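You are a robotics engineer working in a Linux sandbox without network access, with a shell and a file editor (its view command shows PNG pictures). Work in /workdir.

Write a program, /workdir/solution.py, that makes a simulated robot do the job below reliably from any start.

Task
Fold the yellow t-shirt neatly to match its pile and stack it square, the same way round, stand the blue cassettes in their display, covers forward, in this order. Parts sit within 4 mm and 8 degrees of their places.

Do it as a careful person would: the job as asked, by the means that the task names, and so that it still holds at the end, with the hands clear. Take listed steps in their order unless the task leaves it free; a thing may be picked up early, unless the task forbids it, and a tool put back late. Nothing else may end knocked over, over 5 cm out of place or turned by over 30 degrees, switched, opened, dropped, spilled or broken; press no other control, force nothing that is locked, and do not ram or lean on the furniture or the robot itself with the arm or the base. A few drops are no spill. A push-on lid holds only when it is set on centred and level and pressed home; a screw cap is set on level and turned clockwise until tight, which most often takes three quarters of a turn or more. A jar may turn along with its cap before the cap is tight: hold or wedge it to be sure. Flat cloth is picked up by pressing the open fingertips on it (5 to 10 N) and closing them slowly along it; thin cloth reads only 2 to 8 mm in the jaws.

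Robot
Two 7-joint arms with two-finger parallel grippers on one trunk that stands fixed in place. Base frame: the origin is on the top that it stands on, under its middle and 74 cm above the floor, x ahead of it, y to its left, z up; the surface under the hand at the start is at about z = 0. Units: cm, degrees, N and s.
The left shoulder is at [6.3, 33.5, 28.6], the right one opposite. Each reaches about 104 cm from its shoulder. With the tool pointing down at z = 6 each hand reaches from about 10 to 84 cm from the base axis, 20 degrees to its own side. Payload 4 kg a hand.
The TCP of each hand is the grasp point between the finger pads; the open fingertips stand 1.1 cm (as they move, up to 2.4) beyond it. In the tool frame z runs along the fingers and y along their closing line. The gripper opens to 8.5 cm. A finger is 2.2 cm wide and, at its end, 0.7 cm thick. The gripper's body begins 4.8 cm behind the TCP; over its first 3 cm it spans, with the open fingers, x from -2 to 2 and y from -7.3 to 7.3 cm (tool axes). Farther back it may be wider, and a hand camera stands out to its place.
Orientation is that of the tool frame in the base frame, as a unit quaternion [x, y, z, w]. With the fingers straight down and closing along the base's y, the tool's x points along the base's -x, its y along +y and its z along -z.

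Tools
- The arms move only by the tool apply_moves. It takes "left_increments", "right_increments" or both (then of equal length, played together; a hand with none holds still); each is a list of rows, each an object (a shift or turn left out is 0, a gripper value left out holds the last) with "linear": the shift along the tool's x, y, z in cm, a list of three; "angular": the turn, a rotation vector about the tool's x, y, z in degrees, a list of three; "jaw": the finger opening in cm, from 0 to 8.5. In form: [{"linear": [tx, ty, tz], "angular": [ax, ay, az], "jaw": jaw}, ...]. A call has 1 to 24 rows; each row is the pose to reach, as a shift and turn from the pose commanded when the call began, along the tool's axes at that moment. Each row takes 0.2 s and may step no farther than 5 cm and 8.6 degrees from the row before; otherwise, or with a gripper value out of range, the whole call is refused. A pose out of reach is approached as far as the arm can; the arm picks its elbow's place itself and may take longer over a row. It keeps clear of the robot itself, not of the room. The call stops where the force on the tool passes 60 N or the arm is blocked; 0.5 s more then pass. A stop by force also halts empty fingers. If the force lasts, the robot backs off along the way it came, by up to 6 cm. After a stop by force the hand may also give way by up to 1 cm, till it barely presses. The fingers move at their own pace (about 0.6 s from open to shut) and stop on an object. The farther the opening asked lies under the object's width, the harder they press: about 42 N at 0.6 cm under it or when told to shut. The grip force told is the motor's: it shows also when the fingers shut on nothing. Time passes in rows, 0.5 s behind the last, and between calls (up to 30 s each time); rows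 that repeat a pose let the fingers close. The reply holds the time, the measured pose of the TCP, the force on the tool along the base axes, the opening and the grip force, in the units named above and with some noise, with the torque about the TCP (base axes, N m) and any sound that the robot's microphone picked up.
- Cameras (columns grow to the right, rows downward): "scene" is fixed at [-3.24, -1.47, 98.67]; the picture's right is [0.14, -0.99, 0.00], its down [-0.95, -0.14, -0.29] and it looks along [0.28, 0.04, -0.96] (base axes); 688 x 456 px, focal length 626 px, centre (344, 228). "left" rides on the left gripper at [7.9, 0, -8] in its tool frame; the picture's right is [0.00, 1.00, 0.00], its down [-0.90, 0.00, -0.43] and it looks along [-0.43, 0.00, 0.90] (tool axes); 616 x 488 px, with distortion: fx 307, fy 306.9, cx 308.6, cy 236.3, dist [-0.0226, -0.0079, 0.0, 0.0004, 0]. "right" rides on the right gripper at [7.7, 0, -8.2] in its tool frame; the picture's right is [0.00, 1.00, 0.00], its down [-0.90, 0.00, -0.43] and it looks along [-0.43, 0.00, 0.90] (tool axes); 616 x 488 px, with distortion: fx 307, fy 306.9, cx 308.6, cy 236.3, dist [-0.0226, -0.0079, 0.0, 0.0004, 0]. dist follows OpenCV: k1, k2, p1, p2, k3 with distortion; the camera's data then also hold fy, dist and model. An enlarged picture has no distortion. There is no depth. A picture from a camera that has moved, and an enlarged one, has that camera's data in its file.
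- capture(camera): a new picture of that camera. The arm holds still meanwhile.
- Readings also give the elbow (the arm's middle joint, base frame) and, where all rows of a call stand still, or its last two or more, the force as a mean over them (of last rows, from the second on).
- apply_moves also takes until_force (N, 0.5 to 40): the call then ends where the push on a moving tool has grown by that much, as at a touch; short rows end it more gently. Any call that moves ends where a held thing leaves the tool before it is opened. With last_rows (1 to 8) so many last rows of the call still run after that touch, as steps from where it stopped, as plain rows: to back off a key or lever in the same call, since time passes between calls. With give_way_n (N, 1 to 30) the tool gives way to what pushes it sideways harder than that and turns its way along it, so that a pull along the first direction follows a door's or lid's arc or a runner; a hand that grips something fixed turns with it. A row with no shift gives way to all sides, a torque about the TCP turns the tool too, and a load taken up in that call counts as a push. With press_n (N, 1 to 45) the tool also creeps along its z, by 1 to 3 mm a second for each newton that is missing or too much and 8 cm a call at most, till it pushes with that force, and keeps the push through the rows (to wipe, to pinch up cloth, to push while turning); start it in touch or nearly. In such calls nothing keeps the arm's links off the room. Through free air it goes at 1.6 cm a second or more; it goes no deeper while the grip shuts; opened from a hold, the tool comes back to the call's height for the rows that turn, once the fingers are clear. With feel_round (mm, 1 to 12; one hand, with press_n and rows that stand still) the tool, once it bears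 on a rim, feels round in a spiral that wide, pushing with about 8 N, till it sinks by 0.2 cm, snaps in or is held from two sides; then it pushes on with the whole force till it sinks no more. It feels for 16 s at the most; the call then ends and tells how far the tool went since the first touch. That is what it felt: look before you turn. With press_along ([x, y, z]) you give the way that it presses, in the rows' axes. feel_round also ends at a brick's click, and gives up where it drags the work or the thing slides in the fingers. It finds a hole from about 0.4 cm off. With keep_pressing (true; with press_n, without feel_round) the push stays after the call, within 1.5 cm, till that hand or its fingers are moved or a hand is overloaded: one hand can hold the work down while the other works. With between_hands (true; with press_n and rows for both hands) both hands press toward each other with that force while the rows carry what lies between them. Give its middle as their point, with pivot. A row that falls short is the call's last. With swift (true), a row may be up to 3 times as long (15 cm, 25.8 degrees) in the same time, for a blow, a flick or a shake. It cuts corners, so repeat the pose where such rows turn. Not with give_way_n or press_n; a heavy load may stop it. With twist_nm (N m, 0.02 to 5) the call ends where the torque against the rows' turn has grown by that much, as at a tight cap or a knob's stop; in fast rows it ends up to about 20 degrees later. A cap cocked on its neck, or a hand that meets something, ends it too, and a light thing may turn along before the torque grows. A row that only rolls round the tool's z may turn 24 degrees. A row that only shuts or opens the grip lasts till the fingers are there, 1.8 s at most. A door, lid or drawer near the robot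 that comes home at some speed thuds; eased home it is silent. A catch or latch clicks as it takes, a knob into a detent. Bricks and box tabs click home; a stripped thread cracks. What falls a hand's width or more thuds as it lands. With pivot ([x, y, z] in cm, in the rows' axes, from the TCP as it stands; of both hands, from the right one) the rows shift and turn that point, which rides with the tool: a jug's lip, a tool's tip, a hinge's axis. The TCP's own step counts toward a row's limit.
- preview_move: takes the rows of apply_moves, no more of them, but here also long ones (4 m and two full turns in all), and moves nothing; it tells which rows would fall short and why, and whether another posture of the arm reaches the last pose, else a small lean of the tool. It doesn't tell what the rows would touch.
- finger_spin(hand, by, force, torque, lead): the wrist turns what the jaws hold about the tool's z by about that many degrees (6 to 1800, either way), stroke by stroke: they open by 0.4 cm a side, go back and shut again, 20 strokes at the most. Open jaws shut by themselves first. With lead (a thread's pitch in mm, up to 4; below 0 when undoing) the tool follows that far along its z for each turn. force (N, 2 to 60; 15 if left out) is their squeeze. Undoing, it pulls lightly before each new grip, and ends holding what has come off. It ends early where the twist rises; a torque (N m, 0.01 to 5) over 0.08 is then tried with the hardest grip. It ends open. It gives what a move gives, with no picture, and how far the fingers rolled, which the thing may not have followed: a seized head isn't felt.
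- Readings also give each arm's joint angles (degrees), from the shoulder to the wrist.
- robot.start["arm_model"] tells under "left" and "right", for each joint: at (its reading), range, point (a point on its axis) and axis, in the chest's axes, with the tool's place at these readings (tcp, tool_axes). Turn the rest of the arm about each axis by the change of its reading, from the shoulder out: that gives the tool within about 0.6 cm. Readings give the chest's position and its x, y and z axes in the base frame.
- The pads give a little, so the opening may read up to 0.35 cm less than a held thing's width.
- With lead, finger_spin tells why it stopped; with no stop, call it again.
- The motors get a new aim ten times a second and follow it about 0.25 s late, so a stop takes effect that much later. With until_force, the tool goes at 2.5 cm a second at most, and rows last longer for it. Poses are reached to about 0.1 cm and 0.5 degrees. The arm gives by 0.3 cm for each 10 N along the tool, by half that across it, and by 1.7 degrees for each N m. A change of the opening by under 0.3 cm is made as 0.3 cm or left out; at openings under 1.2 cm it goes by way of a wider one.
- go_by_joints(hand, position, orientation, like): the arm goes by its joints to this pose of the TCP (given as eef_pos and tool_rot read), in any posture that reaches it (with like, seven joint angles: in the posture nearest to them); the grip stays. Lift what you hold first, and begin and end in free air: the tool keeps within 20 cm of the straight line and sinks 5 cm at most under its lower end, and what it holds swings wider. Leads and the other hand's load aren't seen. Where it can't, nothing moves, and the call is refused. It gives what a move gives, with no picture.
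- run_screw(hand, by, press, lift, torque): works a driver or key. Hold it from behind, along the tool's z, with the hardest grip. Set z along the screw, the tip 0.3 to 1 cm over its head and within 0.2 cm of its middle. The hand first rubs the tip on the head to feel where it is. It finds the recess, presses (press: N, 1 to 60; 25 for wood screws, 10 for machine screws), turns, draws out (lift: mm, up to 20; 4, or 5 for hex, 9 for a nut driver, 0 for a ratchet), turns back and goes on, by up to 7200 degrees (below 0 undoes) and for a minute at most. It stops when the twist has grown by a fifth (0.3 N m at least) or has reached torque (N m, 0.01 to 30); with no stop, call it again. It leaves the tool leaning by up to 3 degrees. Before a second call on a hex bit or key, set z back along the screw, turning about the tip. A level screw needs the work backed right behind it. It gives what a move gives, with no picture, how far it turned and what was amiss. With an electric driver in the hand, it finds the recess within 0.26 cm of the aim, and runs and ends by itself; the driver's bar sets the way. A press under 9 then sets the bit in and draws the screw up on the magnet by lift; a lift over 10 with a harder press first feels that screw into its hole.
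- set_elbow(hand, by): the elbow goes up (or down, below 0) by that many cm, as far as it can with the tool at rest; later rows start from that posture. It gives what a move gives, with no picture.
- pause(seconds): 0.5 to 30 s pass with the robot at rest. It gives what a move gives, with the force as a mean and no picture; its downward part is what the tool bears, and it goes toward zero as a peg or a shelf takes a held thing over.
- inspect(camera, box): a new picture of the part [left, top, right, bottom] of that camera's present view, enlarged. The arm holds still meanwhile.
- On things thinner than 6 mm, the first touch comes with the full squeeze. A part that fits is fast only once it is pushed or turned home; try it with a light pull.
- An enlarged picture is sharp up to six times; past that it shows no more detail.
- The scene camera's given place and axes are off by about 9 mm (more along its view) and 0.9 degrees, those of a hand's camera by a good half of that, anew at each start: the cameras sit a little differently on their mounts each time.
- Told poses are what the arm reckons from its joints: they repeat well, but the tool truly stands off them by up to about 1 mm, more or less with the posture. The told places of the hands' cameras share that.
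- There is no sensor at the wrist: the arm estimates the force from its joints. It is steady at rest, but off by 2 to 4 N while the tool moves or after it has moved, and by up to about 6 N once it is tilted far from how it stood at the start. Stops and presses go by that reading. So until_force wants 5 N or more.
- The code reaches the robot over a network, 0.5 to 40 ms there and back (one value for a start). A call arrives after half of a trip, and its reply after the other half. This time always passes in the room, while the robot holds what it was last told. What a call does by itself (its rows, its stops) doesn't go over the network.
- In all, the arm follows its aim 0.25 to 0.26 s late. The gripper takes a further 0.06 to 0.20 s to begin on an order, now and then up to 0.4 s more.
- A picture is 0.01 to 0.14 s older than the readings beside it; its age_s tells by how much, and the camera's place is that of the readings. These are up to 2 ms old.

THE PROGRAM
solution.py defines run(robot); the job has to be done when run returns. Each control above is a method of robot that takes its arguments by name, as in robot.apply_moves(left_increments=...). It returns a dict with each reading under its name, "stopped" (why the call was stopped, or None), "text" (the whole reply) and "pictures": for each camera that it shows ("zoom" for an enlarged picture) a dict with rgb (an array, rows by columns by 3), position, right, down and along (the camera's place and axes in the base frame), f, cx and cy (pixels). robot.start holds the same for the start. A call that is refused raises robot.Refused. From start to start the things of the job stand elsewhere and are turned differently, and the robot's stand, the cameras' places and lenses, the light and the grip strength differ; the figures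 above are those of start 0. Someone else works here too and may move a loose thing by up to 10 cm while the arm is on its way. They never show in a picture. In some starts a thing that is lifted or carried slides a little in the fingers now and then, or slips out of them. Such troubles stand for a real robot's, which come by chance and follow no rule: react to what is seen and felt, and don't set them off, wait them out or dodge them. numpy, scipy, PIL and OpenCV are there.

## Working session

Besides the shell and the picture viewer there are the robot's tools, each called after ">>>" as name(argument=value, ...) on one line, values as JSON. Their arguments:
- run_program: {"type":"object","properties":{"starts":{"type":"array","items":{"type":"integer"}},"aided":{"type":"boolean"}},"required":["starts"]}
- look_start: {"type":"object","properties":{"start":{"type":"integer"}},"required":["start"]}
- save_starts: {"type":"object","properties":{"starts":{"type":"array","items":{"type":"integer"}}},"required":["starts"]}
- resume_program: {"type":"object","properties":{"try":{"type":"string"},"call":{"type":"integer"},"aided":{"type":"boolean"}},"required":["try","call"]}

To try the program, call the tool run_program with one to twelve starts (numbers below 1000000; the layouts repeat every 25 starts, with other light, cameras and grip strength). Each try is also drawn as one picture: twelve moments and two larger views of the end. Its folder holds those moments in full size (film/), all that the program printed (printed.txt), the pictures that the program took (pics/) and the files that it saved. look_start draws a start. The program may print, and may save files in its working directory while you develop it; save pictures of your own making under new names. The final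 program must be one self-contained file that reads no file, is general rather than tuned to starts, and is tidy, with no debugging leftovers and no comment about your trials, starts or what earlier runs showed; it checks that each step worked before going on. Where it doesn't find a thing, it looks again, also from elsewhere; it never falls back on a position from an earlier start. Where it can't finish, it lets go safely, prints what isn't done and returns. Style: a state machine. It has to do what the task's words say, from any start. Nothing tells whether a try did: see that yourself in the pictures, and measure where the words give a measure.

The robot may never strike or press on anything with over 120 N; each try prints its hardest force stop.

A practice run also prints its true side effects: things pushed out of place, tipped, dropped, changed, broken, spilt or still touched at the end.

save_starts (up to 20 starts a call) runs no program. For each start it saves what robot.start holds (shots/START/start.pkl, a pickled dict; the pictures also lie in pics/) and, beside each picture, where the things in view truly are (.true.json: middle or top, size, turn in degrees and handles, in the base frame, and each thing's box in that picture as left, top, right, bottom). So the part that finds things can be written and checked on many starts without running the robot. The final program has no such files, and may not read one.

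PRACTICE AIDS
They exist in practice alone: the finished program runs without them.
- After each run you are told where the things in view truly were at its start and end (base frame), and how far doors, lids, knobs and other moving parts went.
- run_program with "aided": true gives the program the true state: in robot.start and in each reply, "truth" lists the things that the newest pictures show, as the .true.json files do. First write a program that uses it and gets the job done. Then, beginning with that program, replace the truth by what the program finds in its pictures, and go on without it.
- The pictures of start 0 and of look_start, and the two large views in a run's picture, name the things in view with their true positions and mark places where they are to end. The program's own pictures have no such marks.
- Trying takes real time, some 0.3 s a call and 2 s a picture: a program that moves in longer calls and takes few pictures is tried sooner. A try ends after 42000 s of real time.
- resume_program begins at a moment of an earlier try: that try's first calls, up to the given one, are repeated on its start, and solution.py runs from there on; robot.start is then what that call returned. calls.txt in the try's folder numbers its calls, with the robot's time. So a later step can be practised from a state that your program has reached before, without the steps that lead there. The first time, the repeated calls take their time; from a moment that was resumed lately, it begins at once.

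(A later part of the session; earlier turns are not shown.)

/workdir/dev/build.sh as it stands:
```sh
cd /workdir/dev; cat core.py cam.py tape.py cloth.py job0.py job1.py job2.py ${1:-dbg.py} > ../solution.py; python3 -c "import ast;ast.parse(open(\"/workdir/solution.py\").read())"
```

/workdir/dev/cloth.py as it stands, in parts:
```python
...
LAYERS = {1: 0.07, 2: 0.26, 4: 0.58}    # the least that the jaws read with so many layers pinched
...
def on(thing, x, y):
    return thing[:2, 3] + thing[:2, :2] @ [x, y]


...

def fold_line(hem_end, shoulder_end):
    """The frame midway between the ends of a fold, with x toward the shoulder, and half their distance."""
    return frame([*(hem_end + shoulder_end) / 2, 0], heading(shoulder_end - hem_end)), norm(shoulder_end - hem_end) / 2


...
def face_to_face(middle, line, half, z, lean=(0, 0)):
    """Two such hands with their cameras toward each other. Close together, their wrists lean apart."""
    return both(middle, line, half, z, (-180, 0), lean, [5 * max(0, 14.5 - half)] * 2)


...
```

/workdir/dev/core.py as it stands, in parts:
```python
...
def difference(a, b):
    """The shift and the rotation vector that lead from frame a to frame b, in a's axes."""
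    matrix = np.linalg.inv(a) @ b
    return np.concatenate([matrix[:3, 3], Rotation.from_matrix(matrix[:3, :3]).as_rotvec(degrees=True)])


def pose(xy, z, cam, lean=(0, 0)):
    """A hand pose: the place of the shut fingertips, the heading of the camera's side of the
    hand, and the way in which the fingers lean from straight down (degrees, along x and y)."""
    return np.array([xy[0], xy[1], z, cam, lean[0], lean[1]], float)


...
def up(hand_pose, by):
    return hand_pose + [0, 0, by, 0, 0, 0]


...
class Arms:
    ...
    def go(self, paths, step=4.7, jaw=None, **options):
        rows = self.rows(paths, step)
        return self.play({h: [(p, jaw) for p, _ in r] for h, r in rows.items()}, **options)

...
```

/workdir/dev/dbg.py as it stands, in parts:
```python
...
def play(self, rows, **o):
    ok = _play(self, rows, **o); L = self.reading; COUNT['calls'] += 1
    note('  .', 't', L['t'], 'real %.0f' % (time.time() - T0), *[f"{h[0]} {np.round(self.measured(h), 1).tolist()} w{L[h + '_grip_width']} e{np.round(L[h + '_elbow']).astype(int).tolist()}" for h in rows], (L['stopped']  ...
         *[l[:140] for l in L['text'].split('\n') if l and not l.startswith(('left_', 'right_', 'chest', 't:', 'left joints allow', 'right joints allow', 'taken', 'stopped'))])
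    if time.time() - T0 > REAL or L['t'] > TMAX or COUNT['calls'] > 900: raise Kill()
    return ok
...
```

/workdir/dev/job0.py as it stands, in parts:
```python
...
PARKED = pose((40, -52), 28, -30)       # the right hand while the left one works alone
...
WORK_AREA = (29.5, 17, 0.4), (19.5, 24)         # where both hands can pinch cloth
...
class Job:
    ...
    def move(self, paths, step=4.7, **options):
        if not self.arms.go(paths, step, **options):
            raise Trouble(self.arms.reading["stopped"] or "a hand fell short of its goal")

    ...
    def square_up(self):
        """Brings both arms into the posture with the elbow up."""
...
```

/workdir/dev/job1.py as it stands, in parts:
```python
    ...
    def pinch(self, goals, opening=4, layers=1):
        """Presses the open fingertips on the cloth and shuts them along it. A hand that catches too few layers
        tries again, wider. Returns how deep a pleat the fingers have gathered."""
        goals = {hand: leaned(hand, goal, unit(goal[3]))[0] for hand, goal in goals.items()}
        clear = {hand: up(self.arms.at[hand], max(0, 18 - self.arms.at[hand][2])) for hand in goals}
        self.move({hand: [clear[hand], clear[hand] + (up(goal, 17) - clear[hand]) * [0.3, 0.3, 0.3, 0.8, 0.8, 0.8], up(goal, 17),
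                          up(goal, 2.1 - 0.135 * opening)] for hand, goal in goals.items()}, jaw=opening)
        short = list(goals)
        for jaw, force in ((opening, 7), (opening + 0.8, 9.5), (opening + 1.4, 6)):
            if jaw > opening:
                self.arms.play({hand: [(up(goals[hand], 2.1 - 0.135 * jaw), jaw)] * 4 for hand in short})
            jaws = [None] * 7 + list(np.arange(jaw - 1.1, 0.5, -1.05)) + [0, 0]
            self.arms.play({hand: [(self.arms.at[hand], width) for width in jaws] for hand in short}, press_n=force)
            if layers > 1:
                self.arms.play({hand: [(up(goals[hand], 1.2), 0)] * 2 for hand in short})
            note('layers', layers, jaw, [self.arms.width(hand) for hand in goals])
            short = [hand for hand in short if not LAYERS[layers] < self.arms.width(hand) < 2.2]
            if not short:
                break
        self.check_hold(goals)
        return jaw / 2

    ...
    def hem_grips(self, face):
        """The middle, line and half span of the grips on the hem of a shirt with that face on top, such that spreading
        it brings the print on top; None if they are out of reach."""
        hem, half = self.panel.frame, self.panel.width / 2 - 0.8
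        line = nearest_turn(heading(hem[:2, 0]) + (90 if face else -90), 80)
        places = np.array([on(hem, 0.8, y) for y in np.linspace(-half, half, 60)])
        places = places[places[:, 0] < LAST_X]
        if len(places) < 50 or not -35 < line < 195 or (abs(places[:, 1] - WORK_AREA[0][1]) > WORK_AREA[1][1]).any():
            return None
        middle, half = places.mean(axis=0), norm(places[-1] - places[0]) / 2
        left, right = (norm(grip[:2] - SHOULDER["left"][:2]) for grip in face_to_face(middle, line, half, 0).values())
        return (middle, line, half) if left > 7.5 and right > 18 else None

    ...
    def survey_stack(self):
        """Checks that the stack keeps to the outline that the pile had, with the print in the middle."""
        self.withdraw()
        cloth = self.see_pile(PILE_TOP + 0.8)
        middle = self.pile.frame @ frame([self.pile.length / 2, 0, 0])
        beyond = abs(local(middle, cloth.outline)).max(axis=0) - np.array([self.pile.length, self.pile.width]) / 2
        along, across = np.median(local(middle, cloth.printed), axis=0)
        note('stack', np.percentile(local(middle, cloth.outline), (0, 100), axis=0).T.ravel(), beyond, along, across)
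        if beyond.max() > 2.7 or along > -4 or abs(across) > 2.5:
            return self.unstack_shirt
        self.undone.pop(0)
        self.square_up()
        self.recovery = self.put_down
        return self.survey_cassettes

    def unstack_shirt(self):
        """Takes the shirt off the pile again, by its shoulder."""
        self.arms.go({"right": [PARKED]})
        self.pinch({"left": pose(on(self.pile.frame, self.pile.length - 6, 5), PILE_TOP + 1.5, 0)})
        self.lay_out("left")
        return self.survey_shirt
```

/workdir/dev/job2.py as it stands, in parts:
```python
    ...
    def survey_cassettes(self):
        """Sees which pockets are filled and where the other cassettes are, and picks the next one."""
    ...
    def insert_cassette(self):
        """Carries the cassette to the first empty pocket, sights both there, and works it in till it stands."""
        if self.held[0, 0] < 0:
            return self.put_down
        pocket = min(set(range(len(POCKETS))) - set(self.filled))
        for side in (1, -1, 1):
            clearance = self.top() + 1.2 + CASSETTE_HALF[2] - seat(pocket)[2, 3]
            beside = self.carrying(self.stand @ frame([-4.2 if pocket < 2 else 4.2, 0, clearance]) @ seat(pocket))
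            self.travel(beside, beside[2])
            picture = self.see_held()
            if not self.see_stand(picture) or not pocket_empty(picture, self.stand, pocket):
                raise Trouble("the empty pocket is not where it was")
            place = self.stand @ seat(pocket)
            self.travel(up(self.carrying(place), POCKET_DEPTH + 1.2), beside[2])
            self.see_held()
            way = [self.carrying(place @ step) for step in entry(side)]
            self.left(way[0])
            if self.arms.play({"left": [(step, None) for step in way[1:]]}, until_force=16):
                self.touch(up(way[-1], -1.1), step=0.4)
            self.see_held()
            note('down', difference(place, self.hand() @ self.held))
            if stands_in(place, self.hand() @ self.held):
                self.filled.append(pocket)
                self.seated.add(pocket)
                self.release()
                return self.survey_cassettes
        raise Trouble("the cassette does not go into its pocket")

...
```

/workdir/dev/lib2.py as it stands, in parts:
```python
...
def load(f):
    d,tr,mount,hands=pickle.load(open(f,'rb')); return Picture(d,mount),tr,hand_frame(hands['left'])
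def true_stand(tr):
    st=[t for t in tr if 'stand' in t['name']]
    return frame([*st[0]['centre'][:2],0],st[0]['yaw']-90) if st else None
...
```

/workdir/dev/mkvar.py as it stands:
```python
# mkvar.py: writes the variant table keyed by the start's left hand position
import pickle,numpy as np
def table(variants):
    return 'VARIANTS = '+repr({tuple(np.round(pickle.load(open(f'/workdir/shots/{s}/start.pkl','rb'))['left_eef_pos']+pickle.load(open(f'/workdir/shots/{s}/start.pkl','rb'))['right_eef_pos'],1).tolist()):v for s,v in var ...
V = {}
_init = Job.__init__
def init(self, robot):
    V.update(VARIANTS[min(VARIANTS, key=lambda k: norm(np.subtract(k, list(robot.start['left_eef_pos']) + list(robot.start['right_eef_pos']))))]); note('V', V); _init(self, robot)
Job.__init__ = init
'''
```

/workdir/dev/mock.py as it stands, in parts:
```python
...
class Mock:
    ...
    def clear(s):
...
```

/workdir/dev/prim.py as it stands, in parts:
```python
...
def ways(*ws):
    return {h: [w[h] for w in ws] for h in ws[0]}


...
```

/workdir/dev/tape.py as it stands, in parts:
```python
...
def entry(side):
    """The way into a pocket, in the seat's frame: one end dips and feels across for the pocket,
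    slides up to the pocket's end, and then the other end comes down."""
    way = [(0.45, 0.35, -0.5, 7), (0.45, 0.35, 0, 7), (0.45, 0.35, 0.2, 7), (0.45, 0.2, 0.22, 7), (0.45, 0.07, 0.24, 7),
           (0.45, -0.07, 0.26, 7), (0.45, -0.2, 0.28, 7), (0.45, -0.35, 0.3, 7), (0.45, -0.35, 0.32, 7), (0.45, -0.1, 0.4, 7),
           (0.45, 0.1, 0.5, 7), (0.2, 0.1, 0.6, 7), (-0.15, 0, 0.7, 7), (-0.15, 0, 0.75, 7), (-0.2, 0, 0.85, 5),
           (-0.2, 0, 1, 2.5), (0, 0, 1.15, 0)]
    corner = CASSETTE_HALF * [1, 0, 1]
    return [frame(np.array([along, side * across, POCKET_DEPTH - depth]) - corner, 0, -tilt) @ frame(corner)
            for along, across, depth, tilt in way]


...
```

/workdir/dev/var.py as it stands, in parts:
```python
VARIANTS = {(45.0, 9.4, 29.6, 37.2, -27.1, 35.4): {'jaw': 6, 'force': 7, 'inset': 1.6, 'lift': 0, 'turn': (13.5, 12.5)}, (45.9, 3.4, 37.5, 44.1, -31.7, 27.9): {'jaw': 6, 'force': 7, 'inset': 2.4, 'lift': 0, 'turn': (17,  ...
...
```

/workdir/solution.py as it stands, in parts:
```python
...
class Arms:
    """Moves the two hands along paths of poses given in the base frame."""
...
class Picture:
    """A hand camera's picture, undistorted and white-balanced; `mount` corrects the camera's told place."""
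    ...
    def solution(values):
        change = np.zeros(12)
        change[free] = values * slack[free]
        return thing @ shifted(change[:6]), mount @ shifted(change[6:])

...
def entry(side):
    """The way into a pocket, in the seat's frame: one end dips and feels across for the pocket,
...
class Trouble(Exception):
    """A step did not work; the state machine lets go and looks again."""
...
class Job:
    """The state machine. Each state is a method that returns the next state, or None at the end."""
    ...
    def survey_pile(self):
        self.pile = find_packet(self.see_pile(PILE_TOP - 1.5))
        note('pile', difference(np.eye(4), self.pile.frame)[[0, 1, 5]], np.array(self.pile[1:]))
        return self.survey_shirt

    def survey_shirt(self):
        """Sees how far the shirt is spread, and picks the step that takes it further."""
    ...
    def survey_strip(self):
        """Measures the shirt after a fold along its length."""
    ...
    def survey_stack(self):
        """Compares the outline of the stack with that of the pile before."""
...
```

```bash
cd /workdir/dev; python3 - <<'E'
import json,glob,numpy as np,pickle
P=[]
for k in range(25):
    best=None
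    for f in glob.glob(f'../shots/{k}/**/*.true.json',recursive=True):
        j=json.load(open(f)); T=j if isinstance(j,list) else j.get('things',j)
        for t in T:
            if 'folded' in t['name']: best=(round(t['centre'][0]),round(t['centre'][1]),round(t['yaw']),k)
    if best: P.append(best)
for d in glob.glob('../runs/0[12][067]_start*'):
    try: l=[l for l in open(d+'/log.txt') if l.startswith('pile')][0]
    except Exception: continue
    x,y,a=map(float,l[l.index('[')+1:l.index(']')].split()); k=int(d.split('start')[1])
    if k not in [p[3] for p in P]: P.append((round(x+11.3*np.cos(np.radians(a))),round(y+11.3*np.sin(np.radians(a))),round((a-90)%360),k))
print(sorted(P,key=lambda p:p[2])); pickle.dump(P,open('piles.pkl','wb'))
E
sed -i 's/^PILES=.*/PILES=pickle.load(open("piles.pkl","rb"))/' t22.py; time python3 t22.py
```

```text
Traceback (most recent call last):
  File "<stdin>", line 13, in <module>
ValueError: could not convert string to float: ','
Traceback (most recent call last):
  File "/workdir/dev/t22.py", line 4, in <module>
    PILES=pickle.load(open("piles.pkl","rb"))
                      ~~~~^^^^^^^^^^^^^^^^^^
FileNotFoundError: [Errno 2] No such file or directory: 'piles.pkl'

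real	0m0.436s
user	0m0.586s
sys	0m0.040s
```

```bash
cd /workdir/dev; python3 - <<'E'
import json,glob,numpy as np,pickle
P=[]
for k in range(25):
    best=None
    for f in glob.glob(f'../shots/{k}/**/*.true.json',recursive=True):
        j=json.load(open(f)); T=j if isinstance(j,list) else j.get('things',j)
        for t in T:
            if 'folded' in t['name']: best=(round(t['centre'][0]),round(t['centre'][1]),round(t['yaw']),k)
    if best: P.append(best)
for d in glob.glob('../runs/017_start*')+glob.glob('../runs/020_start*'):
    l=[l for l in open(d+'/log.txt') if l.startswith('pile')][0]
    x,y,a=map(float,l[l.index('[')+1:l.index(']')].split()); k=int(d.split('start')[1])
    if k not in [p[3] for p in P]: P.append((round(x+11.3*np.cos(np.radians(a))),round(y+11.3*np.sin(np.radians(a))),round((a-90)%360),k))
print(sorted(P,key=lambda p:p[2])); pickle.dump(P,open('piles.pkl','wb'))
E
time python3 t22.py
```

```text
[(33, 53, 73, 21), (32, 56, 77, 1), (32, 56, 78, 7), (33, 51, 81, 20), (33, 56, 82, 16), (33, 57, 83, 10), (29, 55, 83, 0), (33, 54, 83, 23), (28, 56, 88, 2), (31, 58, 88, 8), (29, 59, 88, 13), (33, 58, 88, 14), (21, 58, 93, 11), (34, 57, 93, 15), (28, 53, 94, 17), (26, 56, 95, 4), (23, 55, 95, 22), (31, 53, 98, 3), (24, 58, 99, 9), (23, 58, 101, 19), (27, 55, 103, 6), (23, 57, 104, 18), (29, 57, 110, 12), (31, 56, 114, 5)]
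(30.5, 10, 10.6, 10, False) turn_shirt t22 [(1, '0.2', 'L.vision-R.cam', '0.0'), (2, '0.2', 'L.vision-R.cam', '0.0'), (3, '0.7', 'L.vision-R.cam', '0.0')]
(30.5, 11, 12, 8, False) turn_shirt t22 [(1, '-0.5', 'L.vision-R.cam', '0.0'), (2, '-0.5', 'L.vision-R.cam', '0.0'), (3, '0.1', 'L.vision-R.cam', '0.0')]
(30.5, 33, 7, 76, False) spread_shirt t25 [(2, '-0.5', 'L.cam-R.vision', '0.0')]
(30.5, 32, 5, 80, False) spread_shirt t25 [(2, '0.1', 'L.cam-R.vision', '0.0')]
(30.5, 30, 38, -90, True) turn_shirt t22 [(1, '-1.1', 'L.vision-R.vision', '0.0'), (2, '0.4', 'L.vision-R.cam', '0.0'), (3, '0.9', 'L.vision-R.cam', '0.0')]
(30.5, 30, 38, -90, False) spread_shirt t24 [(1, '-1.1', 'L.vision-R.vision', '0.0'), (2, '0.4', 'L.vision-R.cam', '0.0'), (3, '0.9', 'L.vision-R.cam', '0.0')]
(27, 10, 10.6, 10, False) turn_shirt t23 [(1, '-0.7', 'L.vision-R.cam', '0.0'), (2, '-0.7', 'L.vision-R.cam', '0.0'), (3, '0.0', 'L.vision-R.cam', '0.0')]
(27, 11, 12, 8, False) turn_shirt t23 [(1, '-1.3', 'L.vision-R.cam', '0.0'), (2, '-1.3', 'L.vision-R.cam', '0.0'), (3, '-0.6', 'L.vision-R.cam', '0.0')]
(27, 33, 7, 76, False) spread_shirt t27 [(2, '0.5', 'L.cam-R.vision', '0.0'), (4, '1.3', 'L.upper-R.fore', '0.0'), (5, '1.3', 'L.upper-R.fore', '0.0')]
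(27, 32, 5, 80, False) spread_shirt t26 [(2, '1.4', 'L.cam-R.vision', '0.0')]
(27, 30, 38, -90, True) turn_shirt t25 [(1, '-6.9', 'L.wrist-R.wrist', '0.0'), (2, '-6.9', 'L.wrist-R.wrist', '0.0'), (3, '-6.9', 'L.wrist-R.wrist', '0.0'), (4, '-7.6', 'L.fore-R.fore', '0.0')]
(27, 30, 38, -90, False) spread_shirt t26 [(1, '-6.9', 'L.wrist-R.wrist', '0.0'), (2, '-6.9', 'L.wrist-R.wrist', '0.0'), (3, '-6.9', 'L.wrist-R.wrist', '0.0'), (4, '-7.6', 'L.fore-R.fore', '0.0')]
stack (33, 57, 83, 10) t19 [(5, '1.2', 'L.cam-R.wrist', '0.0')]
stack (29, 55, 83, 0) t19 [(5, '1.2', 'L.cam-R.wrist', '0.0')]
stack (32, 56, 78, 7) t19 [(5, '0.1', 'L.upper-R.vision', '0.0'), (6, '1.0', 'L.upper-R.vision', '0.0')]
  unstack (32, 56, 78, 7) t30 [(1, '-1.4', 'R.upper-pole', '0.0')]
stack (24, 58, 99, 9) t19 [(5, '1.4', 'L.cam-R.wrist', '0.0')]
stack (26, 56, 95, 4) t19 [(5, '1.4', 'L.cam-R.wrist', '0.0')]
stack (28, 56, 88, 2) t19 [(5, '1.3', 'L.cam-R.wrist', '0.0')]
stack (21, 58, 93, 11) t19 [(5, '-0.3', 'L.upper-R.cam', '0.0'), (6, '-1.4', 'L.base-R.fore', '0.0')]
stack (27, 55, 103, 6) t19 [(5, '1.5', 'L.cam-R.wrist', '0.0')]
stack (32, 56, 77, 1) t19 [(5, '-0.1', 'L.upper-R.vision', '0.0'), (6, '0.8', 'L.upper-R.vision', '0.0')]
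  unstack (32, 56, 77, 1) t30 [(1, '-2.2', 'R.upper-pole', '0.0')]
stack (31, 58, 88, 8) t19 [(5, '1.3', 'L.cam-R.wrist', '0.0')]
stack (31, 53, 98, 3) t18 [(5, '1.4', 'L.cam-R.wrist', '0.0')]
stack (33, 54, 83, 23) t19 [(5, '1.2', 'L.cam-R.wrist', '0.0')]
stack (34, 57, 93, 15) t19 [(5, '1.4', 'L.cam-R.wrist', '0.0')]
stack (28, 53, 94, 17) t18 [(5, '1.4', 'L.cam-R.wrist', '0.0')]
  unstack (28, 53, 94, 17) t29 [(7, '-6.4', 'L.upper-pole', '0.0'), (8, '-3.0', 'L.fore-pole', '0.0'), (9, '0.8', 'L.upper-pole', '0.0')]
stack (33, 51, 81, 20) t18 [(5, '1.2', 'L.cam-R.wrist', '0.0')]
stack (33, 53, 73, 21) t19 [(5, '0.0', 'L.upper-R.vision', '0.0'), (6, '0.7', 'L.upper-R.vision', '0.0')]
  unstack (33, 53, 73, 21) t30 [(1, '-4.7', 'R.upper-pole', '0.0')]
stack (23, 58, 101, 19) t19 [(5, '1.5', 'L.cam-R.wrist', '0.0')]
stack (23, 55, 95, 22) t19 [(5, '1.4', 'L.cam-R.wrist', '0.0'), (6, '1.4', 'L.base-R.fore', '0.0')]
stack (33, 56, 82, 16) t19 [(5, '1.2', 'L.cam-R.wrist', '0.0')]
stack (29, 59, 88, 13) t19 [(5, '0.3', 'L.upper-R.vision', '0.0')]
stack (33, 58, 88, 14) t19 [(5, '1.3', 'L.cam-R.wrist', '0.0')]
real	0m33.008s
user	0m32.578s
sys	0m1.099s
```

```bash
cd /workdir/dev; python3 - <<'E'
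s=open('cloth.py').read()
s=s.replace("[5 * max(0, 14.5 - half)] * 2)","5 * np.maximum(0, np.array([14.5, 15.8]) - half))")
open('cloth.py','w').write(s)
s=open('job1.py').read()
for a,b in (('''        clear = {hand: up(self.arms.at[hand], max(0, 18 - self.arms.at[hand][2])) for hand in goals}
        self.move({hand: [clear[hand], clear[hand] + (up(goal, 17) - clear[hand]) * [0.3, 0.3, 0.3, 0.8, 0.8, 0.8], up(goal, 17),
                          up(goal, 2.1 - 0.135 * opening)] for hand, goal in goals.items()}, jaw=opening)
''','''        ways = {}
        for hand, goal in goals.items():
            risen, lead = up(self.arms.at[hand], max(0, 18 - self.arms.at[hand][2])), 0.7 if hand == "left" else 0.15
            ways[hand] = [risen, risen + (up(goal, 17) - risen) * np.repeat([lead, 0.7], 3), up(goal, 17), up(goal, hover(opening))]
        self.move(ways, jaw=opening)
'''),("2.1 - 0.135 * jaw","hover(jaw)"),
("or (abs(places[:, 1] - WORK_AREA[0][1]) > WORK_AREA[1][1]).any():","or places[:, 1].min() < -7 or hem[1, 3] > 25:"),
('''        self.arms.go({"right": [PARKED]})
        self.pinch({"left": pose(on(self.pile''','''        self.square_up()
        self.pinch({"left": pose(on(self.pile''')):
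    assert a in s,a; s=s.replace(a,b)
open('job1.py','w').write(s)
s=open('cloth.py').read()
s=s.replace('''def fold_line(''','''def hover(opening):
    """The height from which a pinch with that opening begins: the fingertips draw back as they open."""
    return 2.1 - 0.135 * opening


def fold_line(''')
open('cloth.py','w').write(s)
E
python3 t22.py | grep -v '^stack'; cd ../runs; for d in 015_start*; do echo $d; grep -E '^(calibrated|down)' $d/log.txt | cut -c1-140; done | head -24; ls 015_start* | head -20
```

```text
(30.5, 10, 10.6, 10, False) turn_shirt t21 [(1, '1.5', 'L.vision-R.cam', '0.0'), (2, '1.5', 'L.vision-R.cam', '0.0')]
(30.5, 11, 12, 8, False) turn_shirt t22 [(1, '0.9', 'L.vision-R.cam', '0.0'), (2, '0.9', 'L.vision-R.cam', '0.0'), (3, '1.4', 'L.vision-R.cam', '0.0')]
(27, 10, 10.6, 10, False) turn_shirt t23 [(1, '-0.2', 'L.vision-R.cam', '0.0'), (2, '-0.2', 'L.vision-R.cam', '0.0'), (3, '0.7', 'L.vision-R.cam', '0.0')]
(27, 11, 12, 8, False) turn_shirt t23 [(1, '-0.3', 'L.vision-R.cam', '0.0'), (2, '-0.3', 'L.vision-R.cam', '0.0'), (3, '0.4', 'L.vision-R.cam', '0.0')]
  unstack (32, 56, 78, 7) t38 [(1, '-1.4', 'R.upper-pole', '0.0')]
  unstack (24, 58, 99, 9) t37 [(6, '-6.4', 'L.upper-pole', '0.0'), (7, '-3.0', 'L.fore-pole', '0.0'), (8, '0.8', 'L.upper-pole', '0.0')]
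  unstack (21, 58, 93, 11) t38 [(6, '-6.4', 'L.upper-pole', '0.0'), (7, '-3.0', 'L.fore-pole', '0.0'), (8, '0.8', 'L.upper-pole', '0.0')]
  unstack (32, 56, 77, 1) t38 [(1, '-2.2', 'R.upper-pole', '0.0')]
  unstack (33, 53, 73, 21) t38 [(1, '-4.7', 'R.upper-pole', '0.0')]
015_start16
calibrated 7 0.9622641509433962 [-0.05 -0.03  0.48 -0.02  1.06  0.56] [ 22.43 -23.25   0.     0.     0.     8.72]
down [-0.03 -0.08  0.04 -0.03  0.02  0.21]
down [ 0.03 -0.08  0.03 -0.12 -0.03  0.13]
down [-0.09  0.06  0.08  0.02  0.43  0.14]
down [ 0.05  0.03  0.04  0.05  0.11 -0.09]
015_start21
calibrated 7 0.9762557077625571 [-0.18  0.7  -1.49 -0.22 -0.27  0.23] [ 22.41 -22.21   0.     0.     0.     6.73]
down [ 0.03  0.14  0.06 -0.03  0.16  0.47]
down [ 0.11  0.09  0.06  0.14  0.23 -0.11]
down [ 0.05 -0.16  0.04 -0.51  0.04 -0.13]
down [ 0.03 -0.01  0.16  0.22  0.8   0.02]
015_start22
calibrated 7 0.8213953488372093 [ 0.34  0.01 -0.01  0.42  0.09 -0.21] [ 22.78 -19.59   0.     0.     0.    -1.68]
down [0.08 0.01 0.07 0.34 0.28 0.03]
down [-0.11 -0.04  0.02 -0.27 -0.08  0.09]
down [-0.08  0.02  0.02  0.04  0.12 -0.06]
down [ 0.04 -0.01 -0.03  0.01 -0.09  0.41]
015_start24
calibrated 7 0.724976613657624 [ 0.08 -0.51  0.01 -0.65  0.37  0.28] [ 20.04 -20.25   0.     0.     0.    -0.22]
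calibrated 7 0.80927291886196 [ 0.34 -0.08  0.07  0.37 -0.08  0.71] [ 19.93 -20.26   0.     0.     0.    -0.84]
down [-0.04  0.08  0.04  0.1   0.02  0.31]
down [-0.01  0.1   0.03  0.06 -0.07 -0.03]
down [ 0.05  0.02 -0.01 -0.41 -0.16 -0.49]
015_start16:
01_prepare.pkl
02_prepare.pkl
03_prepare.pkl
04_prepare.pkl
05_prepare.pkl
06_prepare.pkl
07_prepare.pkl
08_survey_cassettes.pkl
09_take_cassette.pkl
10_insert_cassette.pkl
11_insert_cassette.pkl
12_insert_cassette.pkl
13_survey_cassettes.pkl
14_take_cassette.pkl
15_insert_cassette.pkl
16_insert_cassette.pkl
17_insert_cassette.pkl
18_survey_cassettes.pkl
19_take_cassette.pkl
```

```bash
cd /workdir/dev; cat > t31.py <<'E'
from lib2 import *
for d in sorted(glob.glob(f'../runs/{sys.argv[1]}_start*')):
    first=None; out=[]
    for f in sorted(glob.glob(d+'/*survey_cassettes.pkl'),key=lambda f:int(f.split('/')[-1].split('_')[0])):
        tr=pickle.load(open(f,'rb'))[1]; st=true_stand(tr or [])
        if st is None: continue
        first=st if first is None else first
        out.append(difference(first,st)[[0,1,5]].round(1).tolist())
    print(d[-7:],*out[1:])
E
python3 t31.py 015; python3 - <<'E'
import pickle,glob
f=sorted(glob.glob('/workdir/runs/015_start16/*survey_cassettes.pkl'))[-1]
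for t in pickle.load(open(f,'rb'))[1]: print({k:v for k,v in t.items() if k not in('box',)})
E
cat ../start0/pics/*scene*.json | head -c 1500
```

```text
start16 [-0.2, 0.1, 0.0] [-0.2, 0.1, 0.0] [-0.3, 0.4, 0.0] [-0.4, 0.5, 0.0]
start21 [0.0, -0.0, 0.0] [0.0, -0.0, 0.0] [-0.3, 0.1, 0.0] [-0.4, 0.3, 0.0]
start22 [-0.0, 0.0, -0.0] [-0.0, 0.1, -0.0] [-0.0, 0.2, -0.0] [-0.2, 0.2, 1.0]
start24 [0.1, 0.0, -1.0] [0.1, 0.0, -1.0] [0.0, 0.1, 0.0] [-0.2, 0.3, 0.0]
start31 [-0.0, 0.0, -0.0] [-0.0, 0.0, -0.0] [-0.1, 0.1, -0.0] [-0.1, 0.2, 1.0] [-0.2, 0.3, 1.0] [-0.4, 0.4, 1.0]
start32 [0.0, 0.0, 0.0] [0.0, 0.2, 0.0] [-0.1, 0.3, 0.0] [-0.1, 0.4, 0.0]
start33 [0.0, 0.0, -0.0] [-0.1, 0.1, -0.0] [-0.3, 0.3, 1.0] [-0.4, 0.4, 1.0]
start48 [0.0, -0.0, -0.0] [0.0, -0.0, -0.0] [-0.1, 0.2, -0.0] [-0.3, 0.3, -0.0]
{'name': 'yellow kids t-shirt', 'centre': [29.3, 20.9, 3.2], 'corners': [[39.2, 16.5, 0.2], [22.2, 30.9, 0.4], [19.2, 26.0, 0.4], [34.1, 9.2, 0.8]], 'top_z': 11.1, 'own_corners': [[21.4, 20.5, 0.1], [28.6, 21.4, 0.1], [34.2, 11.1, 0.1], [23.8, 28.6, 0.1]], 'lies_open': 0.2, 'neck': [37.7, 18.7, 0.5]}
{'name': 'stepped cassette stand', 'centre': [21.9, -22.8, 4.4], 'size': [12.8, 16.8, 7.0], 'yaw': 99.0, 'tilt': 0, 'foot_top_z': [0.9, 7.9]}
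{'name': 'blue album cassette', 'centre': [15.8, -23.9, 9.8], 'size': [10.9, 1.7, 7.0], 'yaw': 99.0, 'tilt': 0, 'foot_top_z': [6.3, 13.3]}
{'name': 'blue album cassette', 'centre': [19.9, -23.2, 8.2], 'size': [10.9, 1.7, 7.0], 'yaw': 99.0, 'tilt': 0, 'foot_top_z': [4.7, 11.7]}
{'name': 'blue album cassette', 'centre': [24.0, -22.5, 6.6], 'size': [10.9, 1.7, 7.0], 'yaw': 99.0, 'tilt': 0, 'foot_top_z': [3.1, 10.1]}
{'name': 'blue album cassette', 'centre': [28.1, -21.9, 5.0], 'size': [10.9, 1.7, 7.0], 'yaw': 99.0, 'tilt': 0, 'foot_top_z': [1.5, 8.5]}
{'name': 'white tape board', 'centre': [29.5, -22.1, 0.5], 'size': [18.0, 33.0, 0.9], 'yaw': 99.0, 'tilt': 0, 'foot_top_z': [0.0, 0.9]}
{'name': 'pink polishing cloth', 'centre': [13.8, -53.6, 1.8], 'corners': [[23.6, -52.1, 0.1], [11.9, -42.1, 1.6], [4.8, -47.8, 0.1], [14.8, -64.8, 0.1]], 'top_z': 5.7, 'own_corners': [[14.8, -64.8, 0.1], [13.1, -55.4, 0.1], [4.8, -47.8, 0.1], [23.6, -52.1, 0.1]], 'lies_open': 0.32}
{"position": [-3.24, -1.47, 98.67], "right": [0.143, -0.9897, 0.0], "down": [-0.948, -0.137, -0.2873], "along": [0.2843, 0.0411, -0.9578], "f": 626.4, "cx": 344.0, "cy": 228.0, "age_s": 0.118}
```

```bash
cd /workdir/dev; python3 - <<'E'
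s=open('tape.py').read()
s=s.replace("(-0.2, 0, 1, 2.5), (0, 0, 1.15, 0)]","(-0.2, 0, 1, 2.5), (0.05, 0, 1.1, 0), (0.22, 0, 1.15, 0), (0.08, 0, 1.2, 0)]")
open('tape.py','w').write(s)
s=open('job2.py').read()
s=s.replace("for side in (1, -1, 1):","for side in (-1) ** np.arange(pocket, pocket + 3):")
open('job2.py','w').write(s)
from mkvar import table
V={26:{},32:{},21:{},11:{'drop':'left'},13:{},15:{},17:{},23:{},25:{'face':1},27:{'nohem':1},28:{'face':1},24:{'drop':'right'}}
open('var.py','w').write(table(V)+'''
TMAX, REAL = 700, 9300
_face_up, _find_hem, _tauten = face_up, find_hem, Job.tauten
def face_up(cloth, hem):
    return _face_up(cloth, hem) != bool(V.pop('face', 0))
def find_hem(cloth, ends):
    found = _find_hem(cloth, ends)
    return None if found and V.pop('nohem', 0) else found
def tauten(self, stop):
    hand = V.pop('drop', None)
    if hand:
        self.arms.play({hand: [(self.arms.at[hand], 4)] * 3})
        raise Trouble('forced drop')
    return _tauten(self, stop)
Job.tauten = tauten
''')
E
sh build.sh "dbg.py var.py"; cd ..; python3 - <<'E'
import sys,os,pickle,glob
os.chdir('/tmp'); sys.path.insert(0,'/workdir/dev')
src=open('/workdir/solution.py').read(); exec(src)
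from mock import Mock
# replay the vision states on saved pictures to catch errors
note=lambda *a:print('    ',*a)
def pics(d,state): return [Picture(*(lambda t:(t[0],t[2]))(pickle.load(open(f,'rb')))) for f in sorted(glob.glob(f'/workdir/runs/{d}/*{state}.pkl'))]
Arms.play=_play; LAYERS={1:.07,2:.07,4:.07}; snap=lambda *a:0
m=Mock(26,False); J=Job(m); J.square_up()
Q=[]
def picture(self,mount): return Q.pop(0)
Arms.picture=picture
d='020_start12'
Q[:]=pics(d,'survey_pile'); print(J.survey_pile().__name__)
S=pics(d,'survey_shirt')
for k in (0,2,4):
    Q[:]=S[k:]; st=J.survey_shirt(); print(st.__name__)
    Q[:]=pics(d,'open_shirt'); n=st(); 
    if n.__name__=='stretch_shirt': n()
S=pics(d,'survey_strip'); Q[:]=S; st=J.survey_strip(); print(st.__name__); st()
Q[:]=S[2:]; st=J.survey_strip(); print(st.__name__); Q[:]=pics(d,'stack_shirt'); st()
Q[:]=pics(d,'survey_stack'); print(J.survey_stack().__name__)
Q[:]=pics('020_start18','survey_pile'); J.pile=None; J.survey_pile(); Q[:]=pics('020_start18','survey_stack'); print(J.survey_stack().__name__, J.undone)
E
```

```text
     pile [  39.73   60.34 -160.29] [18.6  22.56  0.32]
survey_shirt
     body [ 20.14  26.37 -31.72] [13.95 22.09  3.05] 0.0
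     hem 6.2
open_shirt
     open True False [34.1  9.4] []
     layers 1 4 [0.4]
     second [22.3 30.6]
     layers 1 4 [0.4]
     span 48.6 False
     body [ 19.    23.8  -14.92] [28.04 33.37  5.35] 12.960000000000003
     hem 2.2
     face 54.92000000000001 10.920000000000002 17.73073954704811 21.25004473792503
     panel True [32.7  7.  80.1] 30.250289254815403
spread_shirt
     layers 1 4 [0.4, 0.4]
     body [ 9.97 10.56 10.19] [31.17 43.59  0.18] 48.68000000000001
fold_first_side
     layers 2 5 [0.4, 0.4]
     strip [ 32.95  37.   -88.21] [24.61 43.84  0.36  2.3   6.18] [24.55 -3.52] [[-12.3, -12.1, -12.4, -13.6, -14.6], [12.6, 12.3, 12.0, 18.5, 14.1]]
fold_second_side
     layers 2 5 [0.4, 0.4]
     strip [ 30.14  37.23 -88.73] [18.07 44.37  1.7   0.29  1.6 ] [24.6   1.23] [[-8.2, -8.6, -9.2, -9.3, -8.8], [9.2, 8.8, 9.0, 9.7, 10.6]]
stack_shirt
     layers 4 7 [0.4, 0.4]
     stack [-13.12  10.58  -9.07  12.8 ] [1.86 3.53] -9.00492956601744 1.512212630032166
unstack_shirt
     pile [  33.41   59.64 -165.96] [18.46 22.42  0.27]
     stack [-13.15  10.53 -11.4    9.99] [1.94 2.17] -9.36193710471409 0.5337692723868809
survey_cassettes ['the cassettes are not all in the display']
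Traceback (most recent call last):
  File "<stdin>", line 9, in <module>
  File "/workdir/dev/mkvar.py", line 4, in table
    return 'VARIANTS = '+repr({tuple(np.round(pickle.load(open(f'/workdir/shots/{s}/start.pkl','rb'))['left_eef_pos']+pickle.load(open(f'/workdir/shots/{s}/start.pkl','rb'))['right_eef_pos'],1).tolist()):v for s,v in variants.items()})+'''
                                                          ~~~~^^^^^^^^^^^^^^^^^^^^^^^^^^^^^^^^^^^^^^
FileNotFoundError: [Errno 2] No such file or directory: '/workdir/shots/32/start.pkl'
```

```bash
cd /workdir/dev; python3 - <<'E'
from mkvar import table
V={26:{},7:{},21:{},11:{'drop':'left'},13:{},15:{},17:{},23:{},25:{'face':1},27:{'nohem':1},28:{'face':1},24:{'drop':'right'}}
open('var.py','w').write(table(V)+'''
TMAX, REAL = 700, 9300
_face_up, _find_hem, _tauten = face_up, find_hem, Job.tauten
def face_up(cloth, hem):
    return _face_up(cloth, hem) != bool(V.pop('face', 0))
def find_hem(cloth, ends):
    found = _find_hem(cloth, ends)
    return None if found and V.pop('nohem', 0) else found
def tauten(self, stop):
    hand = V.pop('drop', None)
    if hand:
        self.arms.play({hand: [(self.arms.at[hand], 4)] * 3})
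        raise Trouble('forced drop')
    return _tauten(self, stop)
Job.tauten = tauten
''')
E
sh build.sh "dbg.py var.py"; grep -n "side in\|0.22, 0, 1.15" ../solution.py; cd /tmp; python3 -c "
exec(open('/workdir/solution.py').read()); print(len(VARIANTS)); print(np.round([difference(np.eye(4),e) for e in entry(-1)][-4:],2))"; python3 -m pyflakes /workdir/solution.py 2>&1 | head
```

```text
290:    return ([Line(x + side * half_x, y, z, half_y * 0.85, 0, -side * sign) for side in (-1, 1)]
291:            + [Line(x, y + side * half_y, z, half_x * 0.85, 1, -side * sign) for side in (-1, 1)])
336:                                 cv2.INTER_LINEAR) for side in (-1, 0, 1)], axis=0)
411:           (-0.2, 0, 1, 2.5), (0.05, 0, 1.1, 0), (0.22, 0, 1.15, 0), (0.08, 0, 1.2, 0)]
925:        for hand, aside in (("right", PARKED), ("left", ASIDE)):
1236:        for side in (-1) ** np.arange(pocket, pocket + 3):
12
[[-0.36  0.    0.78  0.   -2.5   0.  ]
 [ 0.05  0.    0.45  0.    0.    0.  ]
 [ 0.22  0.    0.4   0.    0.    0.  ]
 [ 0.08  0.    0.35  0.    0.    0.  ]]
python3.13: No module named pyflakes
```

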